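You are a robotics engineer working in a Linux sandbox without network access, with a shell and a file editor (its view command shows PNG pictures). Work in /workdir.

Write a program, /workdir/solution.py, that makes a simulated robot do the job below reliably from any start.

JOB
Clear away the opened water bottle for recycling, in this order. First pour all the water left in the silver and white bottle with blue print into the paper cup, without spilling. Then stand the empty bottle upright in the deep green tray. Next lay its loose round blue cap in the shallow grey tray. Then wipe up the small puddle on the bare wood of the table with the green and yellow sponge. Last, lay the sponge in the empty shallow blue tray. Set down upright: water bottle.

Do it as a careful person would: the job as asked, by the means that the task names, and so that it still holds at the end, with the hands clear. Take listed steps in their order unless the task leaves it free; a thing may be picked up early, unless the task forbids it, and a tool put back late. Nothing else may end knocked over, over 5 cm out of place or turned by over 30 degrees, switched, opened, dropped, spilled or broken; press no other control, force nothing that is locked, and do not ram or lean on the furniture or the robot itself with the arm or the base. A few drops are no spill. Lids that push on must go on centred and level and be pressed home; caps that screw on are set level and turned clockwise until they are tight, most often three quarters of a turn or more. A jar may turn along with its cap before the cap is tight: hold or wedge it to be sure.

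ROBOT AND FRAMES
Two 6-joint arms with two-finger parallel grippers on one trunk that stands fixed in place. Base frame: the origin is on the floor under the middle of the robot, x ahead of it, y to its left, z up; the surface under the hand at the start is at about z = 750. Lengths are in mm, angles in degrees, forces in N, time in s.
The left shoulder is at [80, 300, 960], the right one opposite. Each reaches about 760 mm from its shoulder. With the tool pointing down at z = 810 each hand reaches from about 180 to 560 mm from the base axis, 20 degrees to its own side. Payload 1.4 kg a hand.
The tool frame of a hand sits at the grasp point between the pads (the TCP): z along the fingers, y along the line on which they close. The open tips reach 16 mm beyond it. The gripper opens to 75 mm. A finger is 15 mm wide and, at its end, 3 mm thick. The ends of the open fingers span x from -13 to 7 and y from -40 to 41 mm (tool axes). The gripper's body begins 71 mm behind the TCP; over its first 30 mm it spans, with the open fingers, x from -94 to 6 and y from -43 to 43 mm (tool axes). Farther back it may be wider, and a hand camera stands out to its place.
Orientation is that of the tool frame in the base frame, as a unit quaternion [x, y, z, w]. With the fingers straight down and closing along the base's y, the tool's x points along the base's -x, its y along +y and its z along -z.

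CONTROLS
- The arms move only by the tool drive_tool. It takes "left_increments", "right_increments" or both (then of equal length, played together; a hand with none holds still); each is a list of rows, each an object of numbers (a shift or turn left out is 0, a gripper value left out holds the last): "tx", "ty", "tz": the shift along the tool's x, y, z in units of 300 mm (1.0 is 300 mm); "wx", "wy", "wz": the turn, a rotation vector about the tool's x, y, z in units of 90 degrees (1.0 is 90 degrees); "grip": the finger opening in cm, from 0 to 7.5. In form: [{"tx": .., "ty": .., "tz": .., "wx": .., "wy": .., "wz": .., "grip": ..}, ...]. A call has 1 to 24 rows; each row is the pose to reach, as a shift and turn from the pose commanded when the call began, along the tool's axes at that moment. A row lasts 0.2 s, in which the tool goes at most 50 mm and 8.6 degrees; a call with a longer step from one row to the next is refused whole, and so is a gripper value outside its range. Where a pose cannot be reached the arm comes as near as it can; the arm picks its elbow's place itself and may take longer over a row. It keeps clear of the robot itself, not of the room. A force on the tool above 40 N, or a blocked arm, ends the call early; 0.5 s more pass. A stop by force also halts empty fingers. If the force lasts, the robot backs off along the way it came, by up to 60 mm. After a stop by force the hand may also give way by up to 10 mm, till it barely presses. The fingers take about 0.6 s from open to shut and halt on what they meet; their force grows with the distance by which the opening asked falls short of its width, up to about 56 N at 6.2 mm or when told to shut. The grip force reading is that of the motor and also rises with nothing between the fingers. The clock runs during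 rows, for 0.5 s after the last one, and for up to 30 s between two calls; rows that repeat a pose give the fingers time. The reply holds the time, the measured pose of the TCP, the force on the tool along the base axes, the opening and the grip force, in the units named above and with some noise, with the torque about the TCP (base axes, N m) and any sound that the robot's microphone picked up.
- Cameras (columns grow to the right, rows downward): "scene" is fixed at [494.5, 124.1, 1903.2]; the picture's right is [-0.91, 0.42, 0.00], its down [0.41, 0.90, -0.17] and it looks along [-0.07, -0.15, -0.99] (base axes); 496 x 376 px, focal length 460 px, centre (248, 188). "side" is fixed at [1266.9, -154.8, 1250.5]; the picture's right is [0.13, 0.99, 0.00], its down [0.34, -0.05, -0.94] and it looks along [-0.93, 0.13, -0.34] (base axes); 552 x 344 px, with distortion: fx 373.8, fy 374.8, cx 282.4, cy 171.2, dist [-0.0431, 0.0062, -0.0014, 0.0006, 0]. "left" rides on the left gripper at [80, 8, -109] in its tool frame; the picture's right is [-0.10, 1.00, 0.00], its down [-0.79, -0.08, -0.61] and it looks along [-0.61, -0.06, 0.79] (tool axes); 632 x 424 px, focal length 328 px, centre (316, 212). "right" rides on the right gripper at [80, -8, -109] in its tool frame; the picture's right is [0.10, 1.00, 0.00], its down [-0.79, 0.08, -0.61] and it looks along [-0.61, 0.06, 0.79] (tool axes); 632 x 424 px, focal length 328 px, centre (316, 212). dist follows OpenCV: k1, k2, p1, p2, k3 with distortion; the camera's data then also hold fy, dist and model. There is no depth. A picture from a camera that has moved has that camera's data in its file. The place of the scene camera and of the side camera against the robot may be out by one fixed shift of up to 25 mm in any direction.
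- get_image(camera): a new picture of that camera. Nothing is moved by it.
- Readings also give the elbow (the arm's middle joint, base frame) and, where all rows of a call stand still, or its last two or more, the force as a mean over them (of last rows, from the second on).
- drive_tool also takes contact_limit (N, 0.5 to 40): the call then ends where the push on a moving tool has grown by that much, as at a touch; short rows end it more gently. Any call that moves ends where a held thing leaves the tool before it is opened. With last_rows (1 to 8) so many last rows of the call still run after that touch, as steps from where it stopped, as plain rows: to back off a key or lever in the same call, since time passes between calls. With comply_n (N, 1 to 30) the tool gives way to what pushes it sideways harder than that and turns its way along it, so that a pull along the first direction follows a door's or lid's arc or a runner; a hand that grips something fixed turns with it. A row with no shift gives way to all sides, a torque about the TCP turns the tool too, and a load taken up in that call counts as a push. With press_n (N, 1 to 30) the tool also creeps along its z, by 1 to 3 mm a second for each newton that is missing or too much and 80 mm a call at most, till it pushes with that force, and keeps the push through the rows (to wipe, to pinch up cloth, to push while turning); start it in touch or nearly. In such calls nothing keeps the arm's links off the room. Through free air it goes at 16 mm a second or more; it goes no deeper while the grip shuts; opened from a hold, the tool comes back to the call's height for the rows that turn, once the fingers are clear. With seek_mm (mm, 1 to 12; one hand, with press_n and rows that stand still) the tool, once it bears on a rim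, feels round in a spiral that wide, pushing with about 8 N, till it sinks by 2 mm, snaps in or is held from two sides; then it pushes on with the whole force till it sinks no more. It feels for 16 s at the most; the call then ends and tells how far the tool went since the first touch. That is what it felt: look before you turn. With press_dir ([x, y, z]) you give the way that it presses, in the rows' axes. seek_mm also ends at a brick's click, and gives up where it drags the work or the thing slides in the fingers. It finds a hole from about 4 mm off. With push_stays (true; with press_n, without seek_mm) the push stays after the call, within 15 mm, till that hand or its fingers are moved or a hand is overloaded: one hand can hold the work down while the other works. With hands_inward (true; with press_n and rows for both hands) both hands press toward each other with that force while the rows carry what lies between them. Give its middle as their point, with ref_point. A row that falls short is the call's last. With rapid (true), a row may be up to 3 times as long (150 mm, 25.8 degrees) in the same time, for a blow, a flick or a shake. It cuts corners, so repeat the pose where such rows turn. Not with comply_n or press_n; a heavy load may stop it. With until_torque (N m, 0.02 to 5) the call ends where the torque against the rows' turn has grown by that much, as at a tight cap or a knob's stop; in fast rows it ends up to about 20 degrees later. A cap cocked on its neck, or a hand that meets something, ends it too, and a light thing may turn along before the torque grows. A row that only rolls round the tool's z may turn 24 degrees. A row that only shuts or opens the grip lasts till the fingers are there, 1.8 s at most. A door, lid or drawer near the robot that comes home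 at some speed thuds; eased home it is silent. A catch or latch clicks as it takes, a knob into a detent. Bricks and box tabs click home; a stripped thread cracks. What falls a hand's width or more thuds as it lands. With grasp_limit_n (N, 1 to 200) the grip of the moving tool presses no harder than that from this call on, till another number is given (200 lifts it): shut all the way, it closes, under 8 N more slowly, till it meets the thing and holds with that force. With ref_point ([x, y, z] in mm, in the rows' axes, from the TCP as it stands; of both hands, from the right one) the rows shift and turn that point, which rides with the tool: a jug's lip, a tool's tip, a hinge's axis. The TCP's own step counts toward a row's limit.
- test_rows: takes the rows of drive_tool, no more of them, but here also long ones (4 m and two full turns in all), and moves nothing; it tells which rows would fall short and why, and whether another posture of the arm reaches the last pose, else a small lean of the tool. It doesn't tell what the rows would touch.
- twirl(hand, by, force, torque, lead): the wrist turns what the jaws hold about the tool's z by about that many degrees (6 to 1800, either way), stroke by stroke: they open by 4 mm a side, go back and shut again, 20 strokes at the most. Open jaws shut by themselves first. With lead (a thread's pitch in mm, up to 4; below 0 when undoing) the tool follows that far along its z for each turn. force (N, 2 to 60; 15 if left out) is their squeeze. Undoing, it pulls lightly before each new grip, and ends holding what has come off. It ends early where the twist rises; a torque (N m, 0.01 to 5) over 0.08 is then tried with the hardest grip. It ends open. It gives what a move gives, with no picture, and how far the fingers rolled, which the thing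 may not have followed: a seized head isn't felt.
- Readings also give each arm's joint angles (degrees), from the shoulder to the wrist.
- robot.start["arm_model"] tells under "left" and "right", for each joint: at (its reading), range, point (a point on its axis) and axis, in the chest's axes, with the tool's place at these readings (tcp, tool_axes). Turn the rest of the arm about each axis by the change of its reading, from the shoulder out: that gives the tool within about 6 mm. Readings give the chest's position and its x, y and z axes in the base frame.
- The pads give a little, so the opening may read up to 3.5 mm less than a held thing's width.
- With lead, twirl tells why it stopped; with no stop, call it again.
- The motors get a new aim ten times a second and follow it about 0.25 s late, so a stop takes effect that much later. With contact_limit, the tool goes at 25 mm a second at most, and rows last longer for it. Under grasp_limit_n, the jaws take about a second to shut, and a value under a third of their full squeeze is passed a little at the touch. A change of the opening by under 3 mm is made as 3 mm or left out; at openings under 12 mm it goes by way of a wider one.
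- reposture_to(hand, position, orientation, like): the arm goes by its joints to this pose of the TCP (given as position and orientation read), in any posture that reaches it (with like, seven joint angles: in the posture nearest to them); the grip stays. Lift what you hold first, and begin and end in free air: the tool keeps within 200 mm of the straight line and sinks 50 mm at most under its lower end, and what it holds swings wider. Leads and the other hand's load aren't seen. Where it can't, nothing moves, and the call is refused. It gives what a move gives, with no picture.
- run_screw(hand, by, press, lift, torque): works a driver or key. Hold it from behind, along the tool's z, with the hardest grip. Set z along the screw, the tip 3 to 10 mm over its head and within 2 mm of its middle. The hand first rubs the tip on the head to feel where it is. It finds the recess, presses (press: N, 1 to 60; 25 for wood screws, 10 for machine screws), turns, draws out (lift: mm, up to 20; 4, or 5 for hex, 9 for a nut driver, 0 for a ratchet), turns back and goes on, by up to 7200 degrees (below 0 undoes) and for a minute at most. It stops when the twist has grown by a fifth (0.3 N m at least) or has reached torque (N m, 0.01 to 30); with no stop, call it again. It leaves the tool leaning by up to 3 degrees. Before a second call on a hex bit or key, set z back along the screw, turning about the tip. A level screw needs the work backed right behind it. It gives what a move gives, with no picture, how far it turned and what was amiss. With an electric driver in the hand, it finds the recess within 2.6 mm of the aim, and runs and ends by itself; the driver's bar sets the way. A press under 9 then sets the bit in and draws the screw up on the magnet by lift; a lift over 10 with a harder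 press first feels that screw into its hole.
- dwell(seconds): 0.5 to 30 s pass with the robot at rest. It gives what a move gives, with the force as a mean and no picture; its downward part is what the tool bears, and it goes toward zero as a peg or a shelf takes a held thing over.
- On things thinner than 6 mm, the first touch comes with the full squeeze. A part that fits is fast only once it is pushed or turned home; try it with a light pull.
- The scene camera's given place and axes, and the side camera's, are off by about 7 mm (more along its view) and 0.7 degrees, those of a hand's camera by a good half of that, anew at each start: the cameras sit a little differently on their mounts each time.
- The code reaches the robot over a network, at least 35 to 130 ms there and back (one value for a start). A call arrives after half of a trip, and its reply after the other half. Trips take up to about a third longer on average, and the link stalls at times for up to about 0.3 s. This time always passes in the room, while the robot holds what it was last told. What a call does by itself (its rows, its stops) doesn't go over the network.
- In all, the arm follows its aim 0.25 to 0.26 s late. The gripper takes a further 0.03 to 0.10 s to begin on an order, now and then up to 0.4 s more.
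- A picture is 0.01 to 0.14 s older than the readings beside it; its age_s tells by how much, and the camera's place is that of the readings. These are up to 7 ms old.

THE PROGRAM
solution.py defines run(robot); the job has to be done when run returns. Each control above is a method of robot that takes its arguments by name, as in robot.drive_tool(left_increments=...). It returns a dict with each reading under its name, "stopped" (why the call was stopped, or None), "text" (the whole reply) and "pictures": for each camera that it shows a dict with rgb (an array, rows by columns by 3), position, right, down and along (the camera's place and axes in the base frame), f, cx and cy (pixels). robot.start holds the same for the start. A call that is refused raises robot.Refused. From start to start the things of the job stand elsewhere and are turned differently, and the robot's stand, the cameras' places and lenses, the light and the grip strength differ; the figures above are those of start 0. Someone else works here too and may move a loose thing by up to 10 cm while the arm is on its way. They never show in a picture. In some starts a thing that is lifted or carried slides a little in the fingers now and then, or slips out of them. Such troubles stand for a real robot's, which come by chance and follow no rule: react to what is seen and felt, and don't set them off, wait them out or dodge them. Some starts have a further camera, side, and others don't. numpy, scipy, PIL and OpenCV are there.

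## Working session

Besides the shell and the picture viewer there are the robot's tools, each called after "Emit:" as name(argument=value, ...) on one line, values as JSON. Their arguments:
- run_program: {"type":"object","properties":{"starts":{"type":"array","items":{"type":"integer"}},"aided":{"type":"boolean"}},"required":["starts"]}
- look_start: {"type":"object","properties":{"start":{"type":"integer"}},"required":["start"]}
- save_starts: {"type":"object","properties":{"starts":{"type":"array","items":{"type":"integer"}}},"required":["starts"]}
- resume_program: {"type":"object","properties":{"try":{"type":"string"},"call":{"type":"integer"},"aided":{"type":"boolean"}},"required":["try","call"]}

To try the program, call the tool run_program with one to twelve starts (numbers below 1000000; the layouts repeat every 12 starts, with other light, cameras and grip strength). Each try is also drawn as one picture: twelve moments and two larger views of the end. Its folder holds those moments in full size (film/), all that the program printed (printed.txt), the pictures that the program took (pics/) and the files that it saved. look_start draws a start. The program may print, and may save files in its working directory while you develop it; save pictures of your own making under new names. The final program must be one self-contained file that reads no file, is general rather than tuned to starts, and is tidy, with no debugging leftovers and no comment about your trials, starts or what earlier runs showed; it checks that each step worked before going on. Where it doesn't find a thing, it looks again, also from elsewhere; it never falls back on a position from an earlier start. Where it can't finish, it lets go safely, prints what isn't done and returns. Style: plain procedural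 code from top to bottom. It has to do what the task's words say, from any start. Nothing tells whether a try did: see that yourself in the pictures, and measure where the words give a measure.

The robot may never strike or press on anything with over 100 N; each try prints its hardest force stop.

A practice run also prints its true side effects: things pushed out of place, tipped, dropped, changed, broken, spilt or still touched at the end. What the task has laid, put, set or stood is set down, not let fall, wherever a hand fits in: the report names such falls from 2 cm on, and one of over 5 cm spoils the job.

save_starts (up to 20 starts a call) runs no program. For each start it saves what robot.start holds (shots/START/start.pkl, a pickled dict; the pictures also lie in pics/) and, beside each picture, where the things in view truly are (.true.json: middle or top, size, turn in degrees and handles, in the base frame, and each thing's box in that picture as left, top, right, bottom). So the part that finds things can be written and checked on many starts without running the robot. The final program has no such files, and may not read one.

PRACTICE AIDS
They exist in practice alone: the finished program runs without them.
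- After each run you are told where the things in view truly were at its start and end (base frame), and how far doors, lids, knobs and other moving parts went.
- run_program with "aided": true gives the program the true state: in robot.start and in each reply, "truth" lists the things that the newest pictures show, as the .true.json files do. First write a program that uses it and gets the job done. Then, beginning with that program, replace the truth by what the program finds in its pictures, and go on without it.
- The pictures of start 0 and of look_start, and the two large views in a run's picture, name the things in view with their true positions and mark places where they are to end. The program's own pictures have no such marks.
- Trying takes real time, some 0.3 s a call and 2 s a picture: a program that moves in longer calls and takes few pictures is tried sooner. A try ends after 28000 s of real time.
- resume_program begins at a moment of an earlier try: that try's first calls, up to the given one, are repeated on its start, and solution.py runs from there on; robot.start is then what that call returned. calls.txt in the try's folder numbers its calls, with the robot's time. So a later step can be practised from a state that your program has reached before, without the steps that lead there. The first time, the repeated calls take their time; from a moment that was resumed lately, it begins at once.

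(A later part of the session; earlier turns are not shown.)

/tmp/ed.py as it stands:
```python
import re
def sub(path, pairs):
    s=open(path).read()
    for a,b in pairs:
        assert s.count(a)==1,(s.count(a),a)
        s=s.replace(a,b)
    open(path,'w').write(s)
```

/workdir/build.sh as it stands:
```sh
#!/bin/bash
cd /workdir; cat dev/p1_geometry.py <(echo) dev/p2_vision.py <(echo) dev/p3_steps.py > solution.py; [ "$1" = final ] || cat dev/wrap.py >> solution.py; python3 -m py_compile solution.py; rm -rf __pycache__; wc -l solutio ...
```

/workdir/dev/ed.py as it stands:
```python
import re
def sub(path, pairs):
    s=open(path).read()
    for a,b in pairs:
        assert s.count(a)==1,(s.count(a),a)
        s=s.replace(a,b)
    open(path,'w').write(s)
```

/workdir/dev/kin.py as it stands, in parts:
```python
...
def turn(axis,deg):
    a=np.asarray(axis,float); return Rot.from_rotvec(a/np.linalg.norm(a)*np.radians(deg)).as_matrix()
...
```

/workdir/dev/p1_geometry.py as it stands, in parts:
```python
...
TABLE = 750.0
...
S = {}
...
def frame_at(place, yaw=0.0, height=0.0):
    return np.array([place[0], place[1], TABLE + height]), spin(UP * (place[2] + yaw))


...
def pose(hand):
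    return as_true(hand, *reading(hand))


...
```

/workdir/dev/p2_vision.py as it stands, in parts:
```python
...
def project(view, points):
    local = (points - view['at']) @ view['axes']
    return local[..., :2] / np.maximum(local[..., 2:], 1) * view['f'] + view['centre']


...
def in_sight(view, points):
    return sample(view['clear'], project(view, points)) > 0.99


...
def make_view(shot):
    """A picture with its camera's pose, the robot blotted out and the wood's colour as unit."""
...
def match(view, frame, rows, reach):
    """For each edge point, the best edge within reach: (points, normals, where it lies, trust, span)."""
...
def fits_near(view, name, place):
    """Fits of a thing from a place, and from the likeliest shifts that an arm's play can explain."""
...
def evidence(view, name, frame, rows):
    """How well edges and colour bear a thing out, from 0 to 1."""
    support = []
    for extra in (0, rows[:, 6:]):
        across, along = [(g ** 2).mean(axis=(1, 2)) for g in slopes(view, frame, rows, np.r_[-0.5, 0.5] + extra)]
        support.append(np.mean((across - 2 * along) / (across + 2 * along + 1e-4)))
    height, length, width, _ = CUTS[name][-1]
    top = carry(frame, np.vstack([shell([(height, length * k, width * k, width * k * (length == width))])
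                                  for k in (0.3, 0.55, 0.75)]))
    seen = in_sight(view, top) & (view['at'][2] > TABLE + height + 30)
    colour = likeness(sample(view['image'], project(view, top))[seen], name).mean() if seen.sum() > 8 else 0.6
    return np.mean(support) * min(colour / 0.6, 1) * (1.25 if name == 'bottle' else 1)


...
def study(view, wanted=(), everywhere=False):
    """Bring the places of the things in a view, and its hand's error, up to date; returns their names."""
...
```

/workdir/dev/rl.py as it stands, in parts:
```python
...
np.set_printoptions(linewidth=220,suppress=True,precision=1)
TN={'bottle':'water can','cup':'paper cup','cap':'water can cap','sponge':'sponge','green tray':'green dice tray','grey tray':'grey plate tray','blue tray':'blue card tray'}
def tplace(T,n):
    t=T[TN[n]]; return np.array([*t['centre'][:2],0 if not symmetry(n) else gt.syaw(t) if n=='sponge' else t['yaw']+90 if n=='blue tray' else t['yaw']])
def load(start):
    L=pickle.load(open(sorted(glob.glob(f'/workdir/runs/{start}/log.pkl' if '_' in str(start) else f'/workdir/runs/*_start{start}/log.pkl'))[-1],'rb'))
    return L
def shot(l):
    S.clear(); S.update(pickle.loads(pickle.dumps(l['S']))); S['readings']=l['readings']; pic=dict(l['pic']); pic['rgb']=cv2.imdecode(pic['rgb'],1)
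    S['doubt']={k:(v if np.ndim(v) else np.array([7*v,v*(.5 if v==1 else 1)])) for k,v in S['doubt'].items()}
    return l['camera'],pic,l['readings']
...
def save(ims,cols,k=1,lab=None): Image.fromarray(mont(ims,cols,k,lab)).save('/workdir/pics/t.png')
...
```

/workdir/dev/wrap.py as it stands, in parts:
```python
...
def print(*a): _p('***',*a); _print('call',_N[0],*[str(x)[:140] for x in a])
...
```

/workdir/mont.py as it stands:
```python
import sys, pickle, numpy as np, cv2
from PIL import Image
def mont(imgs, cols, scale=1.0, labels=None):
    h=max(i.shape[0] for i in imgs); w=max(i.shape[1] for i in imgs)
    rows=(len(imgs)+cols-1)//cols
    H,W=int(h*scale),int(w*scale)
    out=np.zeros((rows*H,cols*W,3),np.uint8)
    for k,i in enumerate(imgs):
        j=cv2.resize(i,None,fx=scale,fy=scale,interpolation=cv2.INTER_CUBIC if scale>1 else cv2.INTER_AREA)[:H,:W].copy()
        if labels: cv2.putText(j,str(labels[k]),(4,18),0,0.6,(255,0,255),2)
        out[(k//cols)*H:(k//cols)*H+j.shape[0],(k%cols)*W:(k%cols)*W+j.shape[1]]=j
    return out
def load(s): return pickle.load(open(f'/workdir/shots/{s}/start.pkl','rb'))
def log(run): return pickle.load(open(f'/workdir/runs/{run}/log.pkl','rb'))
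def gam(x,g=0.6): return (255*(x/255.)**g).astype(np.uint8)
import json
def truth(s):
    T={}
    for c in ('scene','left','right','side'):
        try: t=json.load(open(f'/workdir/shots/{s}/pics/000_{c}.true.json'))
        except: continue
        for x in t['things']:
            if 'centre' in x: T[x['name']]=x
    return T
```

View /workdir/pics/t.png

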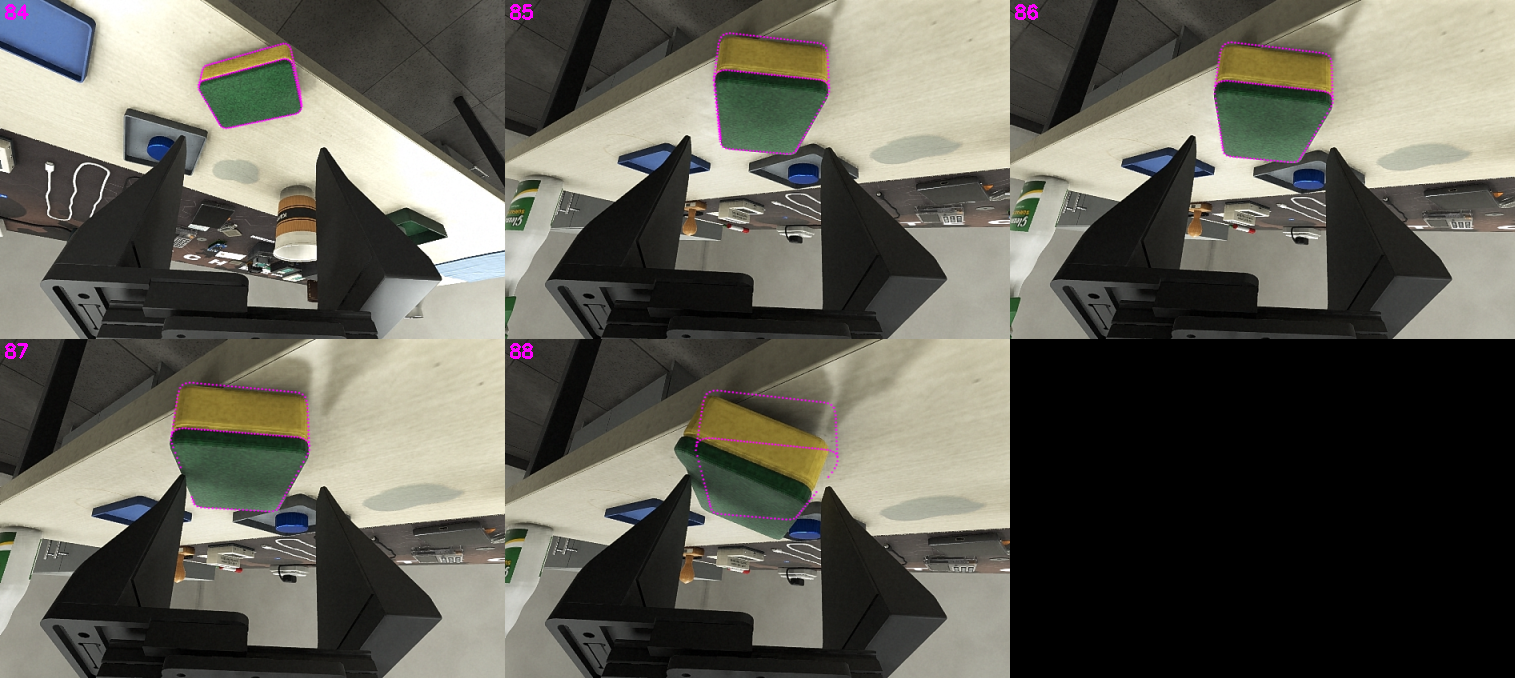

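```bash
cd /workdir && cat > /tmp/e.py <<'EOF'
from ed import sub
sub('dev/p2_vision.py',[
("seen = in_sight(view, top) & (view['at'][2] > TABLE + height + 30)","seen = in_sight(view, top) & (view['at'][2] - top[0, 2] > 0.6 * np.linalg.norm(view['at'] - top[0]))"),
])
EOF
./py /tmp/e.py; cat > dev/tq2.py <<'EOF'
"""quality of wanted fits over logged runs"""
from rl import *
import rl,re,collections,os
Q=collections.defaultdict(list)
_spot=rl.spot; G=rl.__dict__
def spot2(view,name,area):
    f=_spot(view,name,area); CUR[name]=f; return f
G['spot']=spot2
for d in sys.argv[1:]:
    L=load(os.path.basename(d))
    for line in open(d+'/dev.txt'):
        m=re.match(r'  look (\d+) (\S+) (\w+) (.*?) ?->',line)
        if not m or m[2]=='prepare': continue
        i=int(m[1]); w=[x for x in m[4].split('+') if x]; CUR={}; l=L[i]
        if not w and m[3]!='scene': continue
        v=make_view(shot(l)); study(v,w)
        for n,f in CUR.items():
            if n in w or m[3]=='scene':
                Q[(m[3],n,m[2].split('/',1)[-1] if m[3]!='scene' else '')].append((f['quality'],f['share'],d[-2:],i) if f else (0,0,d[-2:],i))
for k in sorted(Q):
    q=sorted(Q[k]); print(k,len(q),'med',round(q[len(q)//2][0],2),'low',[(round(float(a),2),round(float(b),2),c,e) for a,b,c,e in q[:3]],'minshare',round(min(x[1] for x in q),2))
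EOF
./py dev/tq2.py runs/007_start*
```

```text
('left', 'bottle', 'check_in') 6 med 0.9 low [(0.0, 0.0, '25', 64), (0.0, 0.0, '27', 65), (0.81, 0.2, '32', 63)] minshare 0
('left', 'bottle', 'check_in/find') 1 med 0.88 low [(0.88, 1.0, '27', 68)] minshare 1.0
('left', 'bottle', 'fetch/find') 6 med 0.84 low [(0.77, 1.0, '26', 9), (0.79, 1.0, '32', 9), (0.83, 1.0, '28', 9)] minshare 1.0
('left', 'bottle', 'fetch/home_in/stays') 40 med 0.85 low [(0.57, 0.5, '32', 14), (0.62, 0.27, '25', 17), (0.65, 0.36, '32', 15)] minshare 0.25
('left', 'bottle', 'fetch/stays') 6 med 0.87 low [(0.78, 0.73, '28', 10), (0.81, 0.66, '25', 10), (0.84, 0.67, '32', 10)] minshare 0.66
('left', 'green tray', 'check_in') 6 med 0 low [(0.0, 0.0, '25', 64), (0.0, 0.0, '27', 65), (0.0, 0.0, '28', 62)] minshare 0
('right', 'blue tray', 'check_in') 2 med 0.94 low [(0.91, 0.31, '28', 116), (0.94, 0.31, '25', 114)] minshare 0.31
('right', 'blue tray', 'find') 2 med 0.95 low [(0.94, 0.87, '25', 108), (0.95, 0.83, '28', 111)] minshare 0.83
('right', 'blue tray', 'home_in/stays') 4 med 0.76 low [(0.69, 0.54, '28', 115), (0.73, 0.55, '28', 114), (0.76, 0.55, '25', 112)] minshare 0.26
('right', 'blue tray', 'stays') 2 med 0.86 low [(0.8, 0.56, '28', 113), (0.86, 0.56, '25', 110)] minshare 0.56
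('right', 'cap', 'check_in') 6 med 0.9 low [(0.88, 1.0, '28', 79), (0.88, 1.0, '29', 81), (0.9, 1.0, '27', 84)] minshare 1.0
('right', 'cap', 'fetch/find') 6 med 0.92 low [(0.91, 1.0, '28', 64), (0.92, 1.0, '27', 70), (0.92, 1.0, '25', 67)] minshare 1.0
('right', 'cap', 'fetch/home_in/stays') 23 med 0.92 low [(0.9, 1.0, '27', 72), (0.9, 0.69, '25', 69), (0.91, 0.63, '25', 71)] minshare 0.63
('right', 'cap', 'fetch/stays') 6 med 0.91 low [(0.9, 1.0, '28', 65), (0.9, 1.0, '27', 71), (0.91, 1.0, '26', 69)] minshare 0.75
('right', 'cup', 'stays') 24 med 0.76 low [(0.68, 0.62, '26', 22), (0.71, 0.9, '27', 29), (0.73, 1.0, '27', 32)] minshare 0.62
('right', 'grey tray', 'check_in') 6 med 0.9 low [(0.86, 1.0, '32', 82), (0.89, 1.0, '25', 82), (0.9, 0.92, '27', 84)] minshare 0.86
('right', 'grey tray', 'find') 6 med 0.89 low [(0.86, 0.87, '26', 79), (0.87, 0.86, '28', 73), (0.87, 0.82, '32', 76)] minshare 0.82
('right', 'grey tray', 'home_in/stays') 10 med 0.87 low [(0.84, 0.82, '26', 82), (0.86, 0.87, '28', 76), (0.86, 0.86, '26', 83)] minshare 0.81
('right', 'grey tray', 'stays') 6 med 0.88 low [(0.84, 0.84, '25', 79), (0.84, 0.87, '26', 81), (0.87, 0.8, '29', 78)] minshare 0.8
('right', 'sponge', 'check_in') 2 med 0.83 low [(0.79, 0.78, '25', 114), (0.83, 0.75, '28', 116)] minshare 0.75
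('right', 'sponge', 'fetch/find') 12 med 0.86 low [(0.84, 1.0, '32', 91), (0.84, 1.0, '32', 84), (0.85, 1.0, '29', 101)] minshare 1.0
('right', 'sponge', 'fetch/home_in/stays') 43 med 0.71 low [(0.0, 0.0, '32', 88), (0.0, 0.0, '32', 89), (0.61, 0.97, '32', 111)] minshare 0
('right', 'sponge', 'fetch/stays') 12 med 0.79 low [(0.72, 1.0, '29', 84), (0.73, 1.0, '32', 101), (0.74, 1.0, '32', 85)] minshare 0.85
('scene', 'blue tray', '') 54 med 0.9 low [(0.85, 1.0, '29', 62), (0.85, 1.0, '29', 65), (0.85, 1.0, '29', 8)] minshare 0.55
('scene', 'bottle', '') 45 med 0.85 low [(0.0, 0.0, '27', 66), (0.0, 0.0, '27', 67), (0.0, 0.0, '27', 69)] minshare 0
('scene', 'cap', '') 50 med 0.91 low [(0.0, 0.0, '27', 93), (0.73, 1.0, '29', 100), (0.73, 1.0, '29', 94)] minshare 0
('scene', 'cup', '') 64 med 0.78 low [(0.58, 1.0, '29', 74), (0.59, 1.0, '29', 65), (0.6, 1.0, '29', 8)] minshare 0.55
('scene', 'green tray', '') 63 med 0.93 low [(0.0, 0.0, '26', 60), (0.87, 0.26, '25', 60), (0.88, 0.69, '27', 66)] minshare 0
('scene', 'grey tray', '') 57 med 0.81 low [(0.7, 0.6, '29', 82), (0.7, 1.0, '29', 65), (0.71, 1.0, '29', 8)] minshare 0.57
('scene', 'sponge', '') 45 med 0.87 low [(0.72, 1.0, '32', 19), (0.72, 1.0, '32', 8), (0.73, 1.0, '32', 59)] minshare 0.51
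```

```bash
cd /workdir && cat > /tmp/t.py <<'EOF'
from rl import *
L=load(25); print([l for l in L if l['who']=='pour+x'][14]['truth']['water can'])
ims=[];lab=[]
L=load(27)
for i in (65,66,93):
    sh=shot(L[i]); v=make_view(sh); n='cap' if i==93 else 'bottle'
    print(i,[(round(f['quality'],2),round(f['share'],2)) for f in fits_near(v,n,S['places'][n])],S['places'][n],tplace(L[i]['truth'],n),S['places']['green tray']-tplace(L[i]['truth'],'green tray'))
    im=sh[1]['rgb']
    if sh[0]=='scene':
        u=project(v,frame_at(S['places'][n])[0]).astype(int); im=cv2.resize(np.pad(im,((60,60),(80,80),(0,0)))[u[1]:u[1]+110,u[0]:u[0]+158],None,fx=4,fy=4,interpolation=cv2.INTER_CUBIC)[:424]
    ims.append(im); lab.append(i)
for s in (25,27):
    L=load(s); ii=[i for i,l in enumerate(L) if l['who']=='pour+x' and l['camera']=='right']
    for i in (ii[3],ii[6],ii[10]): ims.append(shot(L[i])[1]['rgb']); lab.append(f'{s}:{i}')
save(ims,3,0.8,lab)
EOF
rm -f pics/t.png; ./py /tmp/t.py
```

```text
{'name': 'water can', 'centre': [592.0, 215.0, 939.0], 'size': [63.0, 62.0, 180.0], 'yaw': -59.0, 'tilt': 104, 'foot_top_z': [882.0, 996.0], 'n': 73}
65 [(np.float64(1.0), np.float64(0.17)), (np.float64(1.03), np.float64(0.17)), (np.float64(0.93), np.float64(0.17)), (np.float64(1.05), np.float64(0.17))] [460.5 244.    0. ] [468. 239.   0.] [  1.1  -6.2 179.7]
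66 [(np.float64(0.07), np.float64(1.0))] [460.5 244.    0. ] [468. 239.   0.] [  1.1  -6.2 179.7]
93 [(np.float64(0.06), np.float64(0.98))] [ 594.7 -311.3    0. ] [ 592. -302.    0.] [  1.1  -5.7 179.8]
```

View /workdir/pics/t.png

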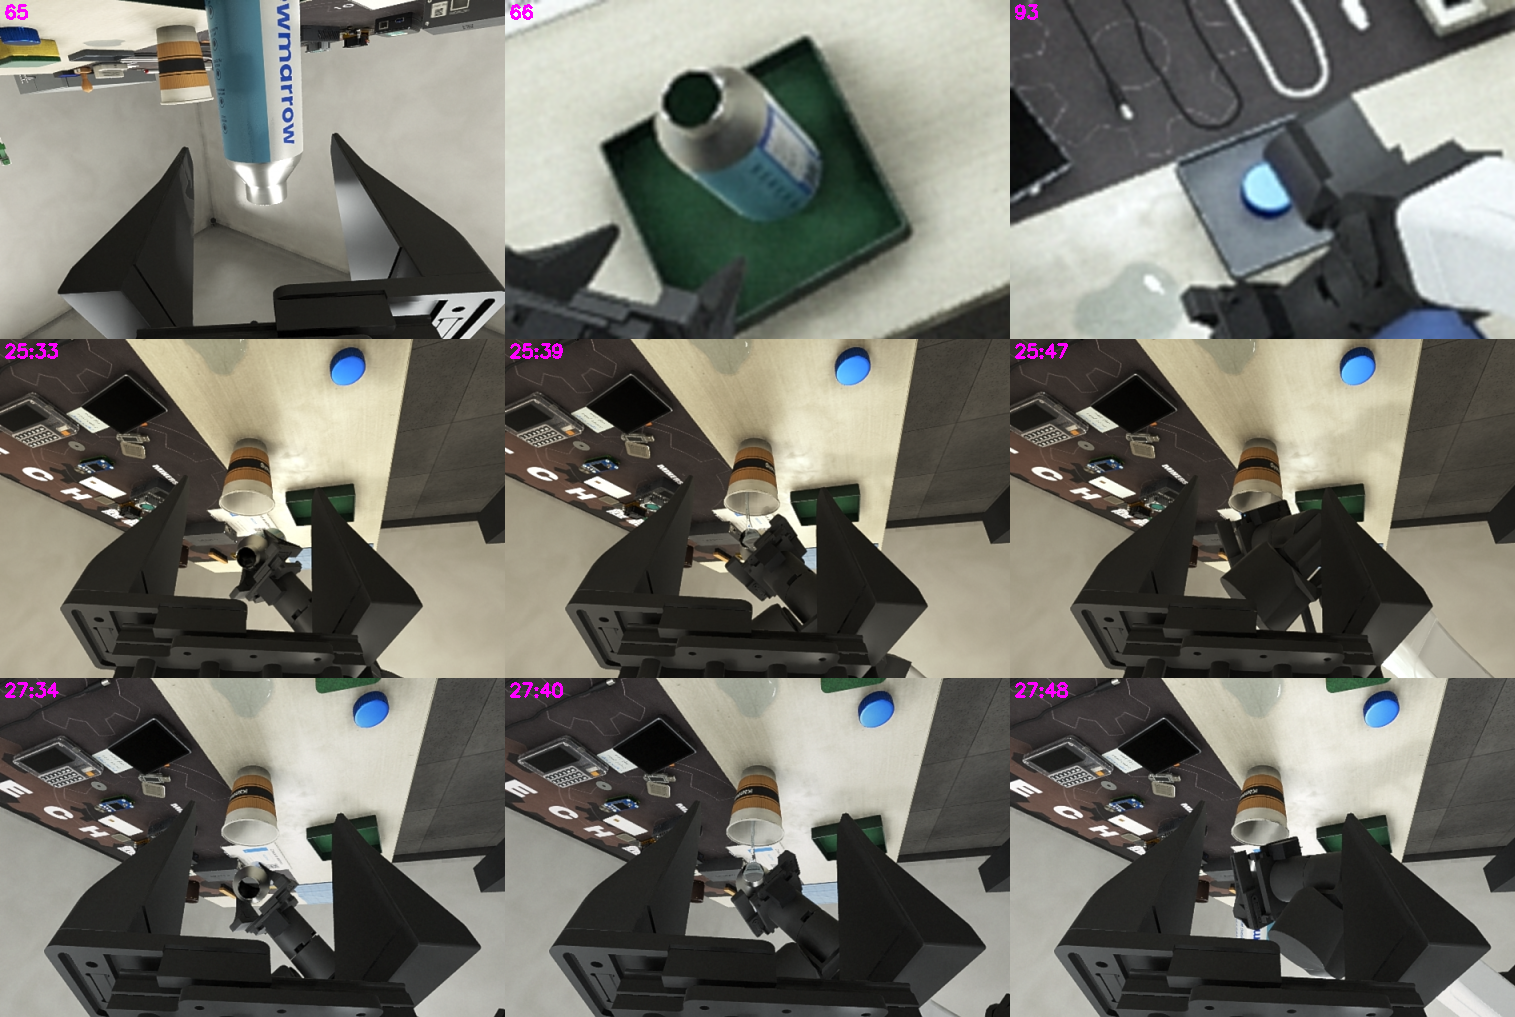

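```bash
cd /workdir && cat > dev/tpour.py <<'EOF'
from rl import *
import os
for d in sys.argv[1:]:
    L=load(os.path.basename(d)); out=[]
    for l in L:
        if l['who']=='pour+x' and l['camera']=='right':
            shot(l); T=l['truth']; t=T['water can']
            if l['n']-t['n']>1: continue
            p,R=pose('left'); off,turn=S['hold']['left']; own=R@turn.T; c=p-own@off+own[:,2]*90
            e=(np.array(t['centre'])-[*T['paper cup']['centre'][:2],0])-(c-[*S['places']['cup'][:2],0]); tl=np.degrees(np.arccos(own[2,2]))
            out.append(f"{tl:.0f}{t.get('tilt',0)-tl:+.0f}:{e.round().astype(int).tolist()}".replace(' ',''))
    print(d[-2:],' '.join(out[i] for i in range(len(out)) if i%2==0))
EOF
./py dev/tpour.py runs/007_start*; grep -h "   !" runs/007_start*/dev.txt | cut -c1-200 | head -20; grep -h MOVED runs/007_start*/dev.txt | cut -c1-200
```

```text
25 22-1:[0,2,1] 55-2:[-1,3,2] 75-1:[0,3,2] 95-1:[0,2,2] 115-1:[1,3,3] 138-0:[3,1,3] 95+2:[-1,0,3] 55+2:[-2,1,3] 1+2:[-2,1,2]
26 21+0:[-2,7,0] 55-1:[2,6,1] 75-0:[5,6,3] 95-0:[8,6,4] 115-0:[10,5,7] 138-0:[12,4,9] 94-0:[7,4,4] 55+0:[2,5,1] 0+3:[-2,1,0]
27 22-0:[-1,3,-2] 55+0:[-2,3,1] 75+0:[-2,3,2] 95-0:[-1,3,5] 115-0:[0,2,6] 138-4:[-1,-5,0] 95-4:[-5,-8,3] 55-4:[-6,-6,6] 1+4:[-4,-3,6]
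28 21-1:[4,17,-15] 55-2:[2,24,-6] 75-2:[0,25,0] 95-2:[-1,23,7] 115-2:[-3,19,12] 138-2:[-4,14,17] 95-2:[-3,21,6] 55-1:[0,22,-6] 0+5:[1,7,-17]
29 21+1:[2,-4,-3] 54+1:[1,-3,0] 75-0:[2,-3,2] 95-0:[2,-3,2] 115+0:[2,-3,4] 138+0:[-1,-3,2] 95+0:[1,-6,2] 55+0:[1,-5,0] 1-0:[-1,-7,-2]
32 22-1:[-4,3,-4] 55-2:[-2,3,-2] 75-1:[-3,0,-1] 95-1:[-2,-1,0] 115-2:[-2,-3,1] 138-1:[-3,-4,1] 95-1:[-3,-4,-1] 55-1:[-3,-2,-2] 1+0:[-4,-2,-3]
   ! 145 right stopped in row 3 (right hand): the force on the tool changed by as much as was asked; the commanded pose now lies on the row's line, as far along as the tool got
   ! 167 right stopped in row 2 (right hand): the held thing left the tool; the commanded pose is now the measured one
   ! 146 right stopped in row 3 (right hand): the force on the tool changed by as much as was asked; the commanded pose now lies on the row's line, as far along as the tool got
   ! 148 right stopped in row 2 (right hand): the force on the tool changed by as much as was asked; the commanded pose now lies on the row's line, as far along as the tool got
   ! 108 left stopped in row 3 (left hand): the force on the tool changed by as much as was asked; the commanded pose now lies on the row's line, as far along as the tool got
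  look 66 stand_bottle/check_in left bottle+green tray -> bottl,green  d [-2.1 -3.4 -1.5] tilt [-1.3  2.9  1.6] MOVED green tray[14.2 12.5 -5.1]
  look 67 lay_cap/fetch/find scene  -> bottl,cup,cap,spong,green,grey ,blue   MOVED green tray[-13.3 -12.3   4.6]
```

```bash
cd /workdir && grep -n "   !" runs/007_start*/dev.txt | cut -c1-80; grep -n -B8 -A8 "left the tool" runs/007_start*/dev.txt | cut -d- -f2- | cut -c1-190; echo; sed -n 12,45p runs/007_start28/dev.txt | cut -c1-170; grep -n "stand_bottle" runs/007_start28/dev.txt | cut -c1-170
```

```text
runs/007_start25/dev.txt:122:   ! 145 right stopped in row 3 (right hand): the f
runs/007_start25/dev.txt:145:   ! 167 right stopped in row 2 (right hand): the h
runs/007_start27/dev.txt:122:   ! 146 right stopped in row 3 (right hand): the f
runs/007_start27/dev.txt:125:   ! 148 right stopped in row 2 (right hand): the f
runs/007_start28/dev.txt:85:   ! 108 left stopped in row 3 (left hand): the forc
137-  look 86 wipe/fetch/home_in/stays right sponge -> spong  d [-0.9  0.5  1.4] tilt [-1.   0.4 -2.3]
138- go 160 wipe/fetch/home_in right 1 t 170.2 at [359.  -44.5 816.4] err [-0.6  0.9 -1.5] 0.2 F [-1.1, -1.3, 1.2] w 75.0
139-  look 87 wipe/fetch/home_in/stays right sponge -> spong  d [-0.3 -0.4 -0.1] tilt [-1.   0.1 -2.3]
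140- go 162 wipe/fetch/home_in right 3 t 172.4 at [370.1 -55.8 798.6] err [0.8 0.3 2.2] 0.4 F [-0.3, 0.3, 0.7] w 75.0
141-  look 88 wipe/fetch/home_in/stays right sponge -> spong  d [-0.7 -1.  -0.2] tilt [-0.9 -0.2 -2.3]
142- go 164 wipe/fetch/settle right 3 t 174.5 at [377.4 -68.1 774.2] err [-1.1 -2.6 -2.3] 0.5 F [-3.7, -4.2, 2.0] w 75.0
143- go 165 wipe/fetch/settle right 1 t 175.3 at [377.  -67.9 774.5] err [-1.5 -2.4 -2. ] 0.3 F [-2.5, -0.8, 0.4] w 75.0
144- go 166 wipe/fetch/settle right 1 t 176.1 at [378.9 -65.5 777.5] err [0.4 0.1 1. ] 0.2 F [-1.7, -3.2, 1.8] w 75.0
runs/007_start25/dev.txt:145:   ! 167 right stopped in row 2 (right hand): the held thing left the tool; the commanded pose is now the measured one
146- grip 167 right 44.0 -> 43.5 6.3
147-  xpic 89
148- go 169 wipe/fetch right 8 t 179.5 at [377.1 -67.5 830.2] err [-2.8 -1.9 -7.6] 1.1 F [0.2, 0.1, -2.5] w 43.5
149-  xpic 90
150-  look 91 wipe scene  -> bottl,cup,cap,green,grey ,blue  
151- go 172 wipe/see_water/travel right 18 t 184.0 at [427.9  30.2 902.4] err [ 0.5  1.5 12.4] 1.6 F [-9.3, -7.5, -2.4] w 43.5
152-  xpic 92
153-  look 93 wipe/see_water right  ->   d [0. 0. 0.] tilt [-0.9 -0.2 -2.3]

  look 8 pour/fetch/find scene  -> bottl,cup,cap,spong,green,blue ,grey  
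 go 17 pour/fetch/find/travel left 13 t 23.1 at [ 406.4  248.1 1007.7] err [-1.  -0.2  2.5] 0.3 F [-6.4, 3.0, -3.5] w 74.9
  look 9 pour/fetch/find left bottle -> bottl,cup,cap,grey   d [ 1.9  2.3 -3.5] tilt [ 0.4 -2.4 -1.1]
 go 19 pour/fetch/travel left 14 t 27.0 at [424.5 227.3 879.7] err [ 3.6 -1.4  0.4] 0.3 F [-0.1, 1.4, 2.9] w 74.9
  look 10 pour/fetch/stays left bottle -> bottl  d [-1.2  2.9  0.8] tilt [ 1.3 -2.2 -1.1]
 go 21 pour/fetch/home_in left 1 t 28.0 at [426.5 229.7 871. ] err [-4.8  2.9 -5.3] 0.3 F [-2.3, 0.3, 2.9] w 74.9
  look 11 pour/fetch/home_in/stays left bottle -> bottl  d [-1.3 -1.3 -0.7] tilt [ 1.7 -2.1 -1.1]
 go 23 pour/fetch/home_in left 1 t 29.0 at [432.7 227.3 874.9] err [ 0.6 -0.4 -1.3] 0.4 F [-0.2, -0.2, -5.8] w 74.9
  look 12 pour/fetch/home_in/stays left bottle -> bottl  d [-1.9 -0.6 -0.9] tilt [ 2.  -1.9 -1.1]
 go 25 pour/fetch/home_in left 4 t 30.6 at [477.2 228.1 869.8] err [ 0.9 -0.9  7.4] 0.9 F [-3.4, 0.0, 2.0] w 74.9
  look 13 pour/fetch/home_in/stays left bottle -> bottl  d [-0.1 -0.3 -0.8] tilt [ 2.2 -1.8 -1.1]
 go 27 pour/fetch/home_in left 1 t 31.6 at [476.7 227.9 862.2] err [ 0.2 -1.4 -0.2] 0.4 F [-1.8, -0.6, 2.5] w 74.9
  look 14 pour/fetch/home_in/stays left bottle -> bottl  d [-0.7 -0.2 -1.1] tilt [ 2.2 -1.7 -1.1]
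 go 29 pour/fetch/home_in left 4 t 33.2 at [515.1 231.3 850.8] err [0.1 1.1 0.8] 0.6 F [-4.4, 0.0, 1.9] w 74.9
  look 15 pour/fetch/home_in/stays left bottle -> bottl  d [ 1.2 -0.5  0.7] tilt [ 2.6 -1.4 -1.1]
 go 31 pour/fetch/settle left 1 t 34.2 at [514.4 231.  848. ] err [ 0.3  0.5 -2. ] 0.8 F [-0.5, 0.2, 0.3] w 74.9
 go 32 pour/fetch/settle left 1 t 35.0 at [514.9 230.1 849.2] err [ 0.8 -0.4 -0.8] 0.2 F [0.6, -0.8, -0.9] w 74.9
 grip 33 left 0 -> 61.2 58.3
  xpic 16
 go 35 pour/fetch left 8 t 38.5 at [506.7 232.8 892.7] err [ -8.2   3.2 -16.4] 2.9 F [0.5, 0.8, -5.2] w 60.0
  xpic 17
  look 18 pour scene  -> cup,cap,spong,green,blue ,grey  
 go 38 pour/travel right 22 t 43.9 at [ 424.9 -163.7  987.2] err [ 0.8 -7.   2.2] 1.3 F [-4.8, -1.7, -2.9] w 74.9
 go 39 pour/travel left 19 t 48.3 at [551.5 171.1 921.5] err [ 0.9 -2.2 10.4] 1.4 F [-3.8, -0.1, -1.1] w 60.0
  xpic 19
 go 41 pour left 2 t 49.4 at [551.2 173.1 912. ] err [ 0.7 -0.1  1. ] 0.5 F [-5.4, -0.6, -0.5] w 60.0
  look 20 pour/stays right cup -> cap,cup  d [-0.7 -1.2 -3. ] tilt [ 0.2  1.5 -1.5]
 go 43 pour left 9 t 52.1 at [547.8 178.9 890.6] err [ -3.2   3.4 -12.6] 1.7 F [-0.1, 1.2, -4.2] w 60.0
  xpic 21
  look 23 pour/stays right cup -> cap,cup  d [-0.3  1.  -0.8] tilt [ 0.3  1.7 -1.5]
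 go 47 pour left 10 t 55.2 at [549.6 169.6 906.5] err [-0.5 -1.3  0.8] 0.3 F [-0.8, 1.2, -4.3] w 60.0
  xpic 24
  look 26 pour/stays right cup -> cap,cup  d [-1.1 -2.9  6.1] tilt [ 0.2  1.8 -1.5]
 go 51 pour left 10 t 58.3 at [551.5 170.  913. ] err [ 1.3 -1.1 10. ] 1.2 F [-7.9, 4.0, -2.1] w 60.0
76: go 98 stand_bottle/park/travel right 22 t 101.8 at [ 174.2 -490.8 1017.4] err [ 4.3 -0.5 -2.7] 1.2 F [1.3, -0.2, 0.7] w 74.9
77:  look 58 stand_bottle/search scene green tray -> cup,cap,spong,green,blue ,grey  
78: go 101 stand_bottle/travel left 43 t 112.0 at [448.6 376.3 908.7] err [-0.5 -1.  -2.3] 0.8 F [-2.0, -1.6, 3.1] w 59.3
80:  look 60 stand_bottle/stays scene green tray -> cup,cap,spong,green,blue ,grey  
81: go 104 stand_bottle/set_down/settle left 4 t 113.8 at [456.6 378.7 877. ] err [ 6.5  1.8 11.9] 2.9 F [0.1, -0.9, 5.9] w 59.3
82: go 105 stand_bottle/set_down/settle left 2 t 114.8 at [456.6 377.8 876.7] err [ 6.6  0.9 11.6] 3.0 F [-1.2, 1.0, 5.0] w 59.3
83: go 106 stand_bottle/set_down/settle left 2 t 115.8 at [457.1 377.4 876.2] err [ 7.   0.6 11.1] 2.7 F [-1.1, 0.9, 8.0] w 59.3
84: go 107 stand_bottle/set_down/settle left 2 t 116.8 at [457.  377.5 875.9] err [ 6.9  0.7 10.8] 2.6 F [1.1, 1.4, 5.5] w 59.3
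86: go 108 stand_bottle/set_down left 12 t 118.0 at [457.3 379.  878. ] err [ 7.2  2.2 34.9] 3.6 F [0.2, 0.6, -1.3] w 59.3
89: go 111 stand_bottle/set_down left 11 t 122.1 at [386.2 337.8 875.4] err [ 1.3 -0.1 -0.7] 0.5 F [5.1, 0.8, -4.4] w 74.9
91:  look 62 stand_bottle/check_in left bottle+green tray -> bottl MISS d [-1.2  0.3  0. ] tilt [ 2.4 -1.4 -1.1]
```

```bash
cd /workdir && cat > /tmp/t.py <<'EOF'
from rl import *
ims=[];lab=[]
for s in (28,27):
    L=load(s); ii=[i for i,l in enumerate(L) if l['camera']=='left' and '+' in l['who']]
    print(ii)
    for i in (ii[0],ii[1],ii[2],ii[11],ii[13],ii[-2]): ims.append(shot(L[i])[1]['rgb']); lab.append(f'{s}:{i} '+L[i]['who'])
save(ims,4,0.62,lab)
EOF
rm -f pics/t.png; ./py /tmp/t.py
```

```text
[16, 17, 19, 21, 24, 27, 30, 32, 34, 36, 38, 40, 42, 44, 46, 48, 50, 52, 54, 56, 59, 61]
[19, 20, 22, 24, 27, 30, 33, 35, 37, 39, 41, 43, 45, 47, 49, 51, 53, 55, 57, 59, 62, 64]
```

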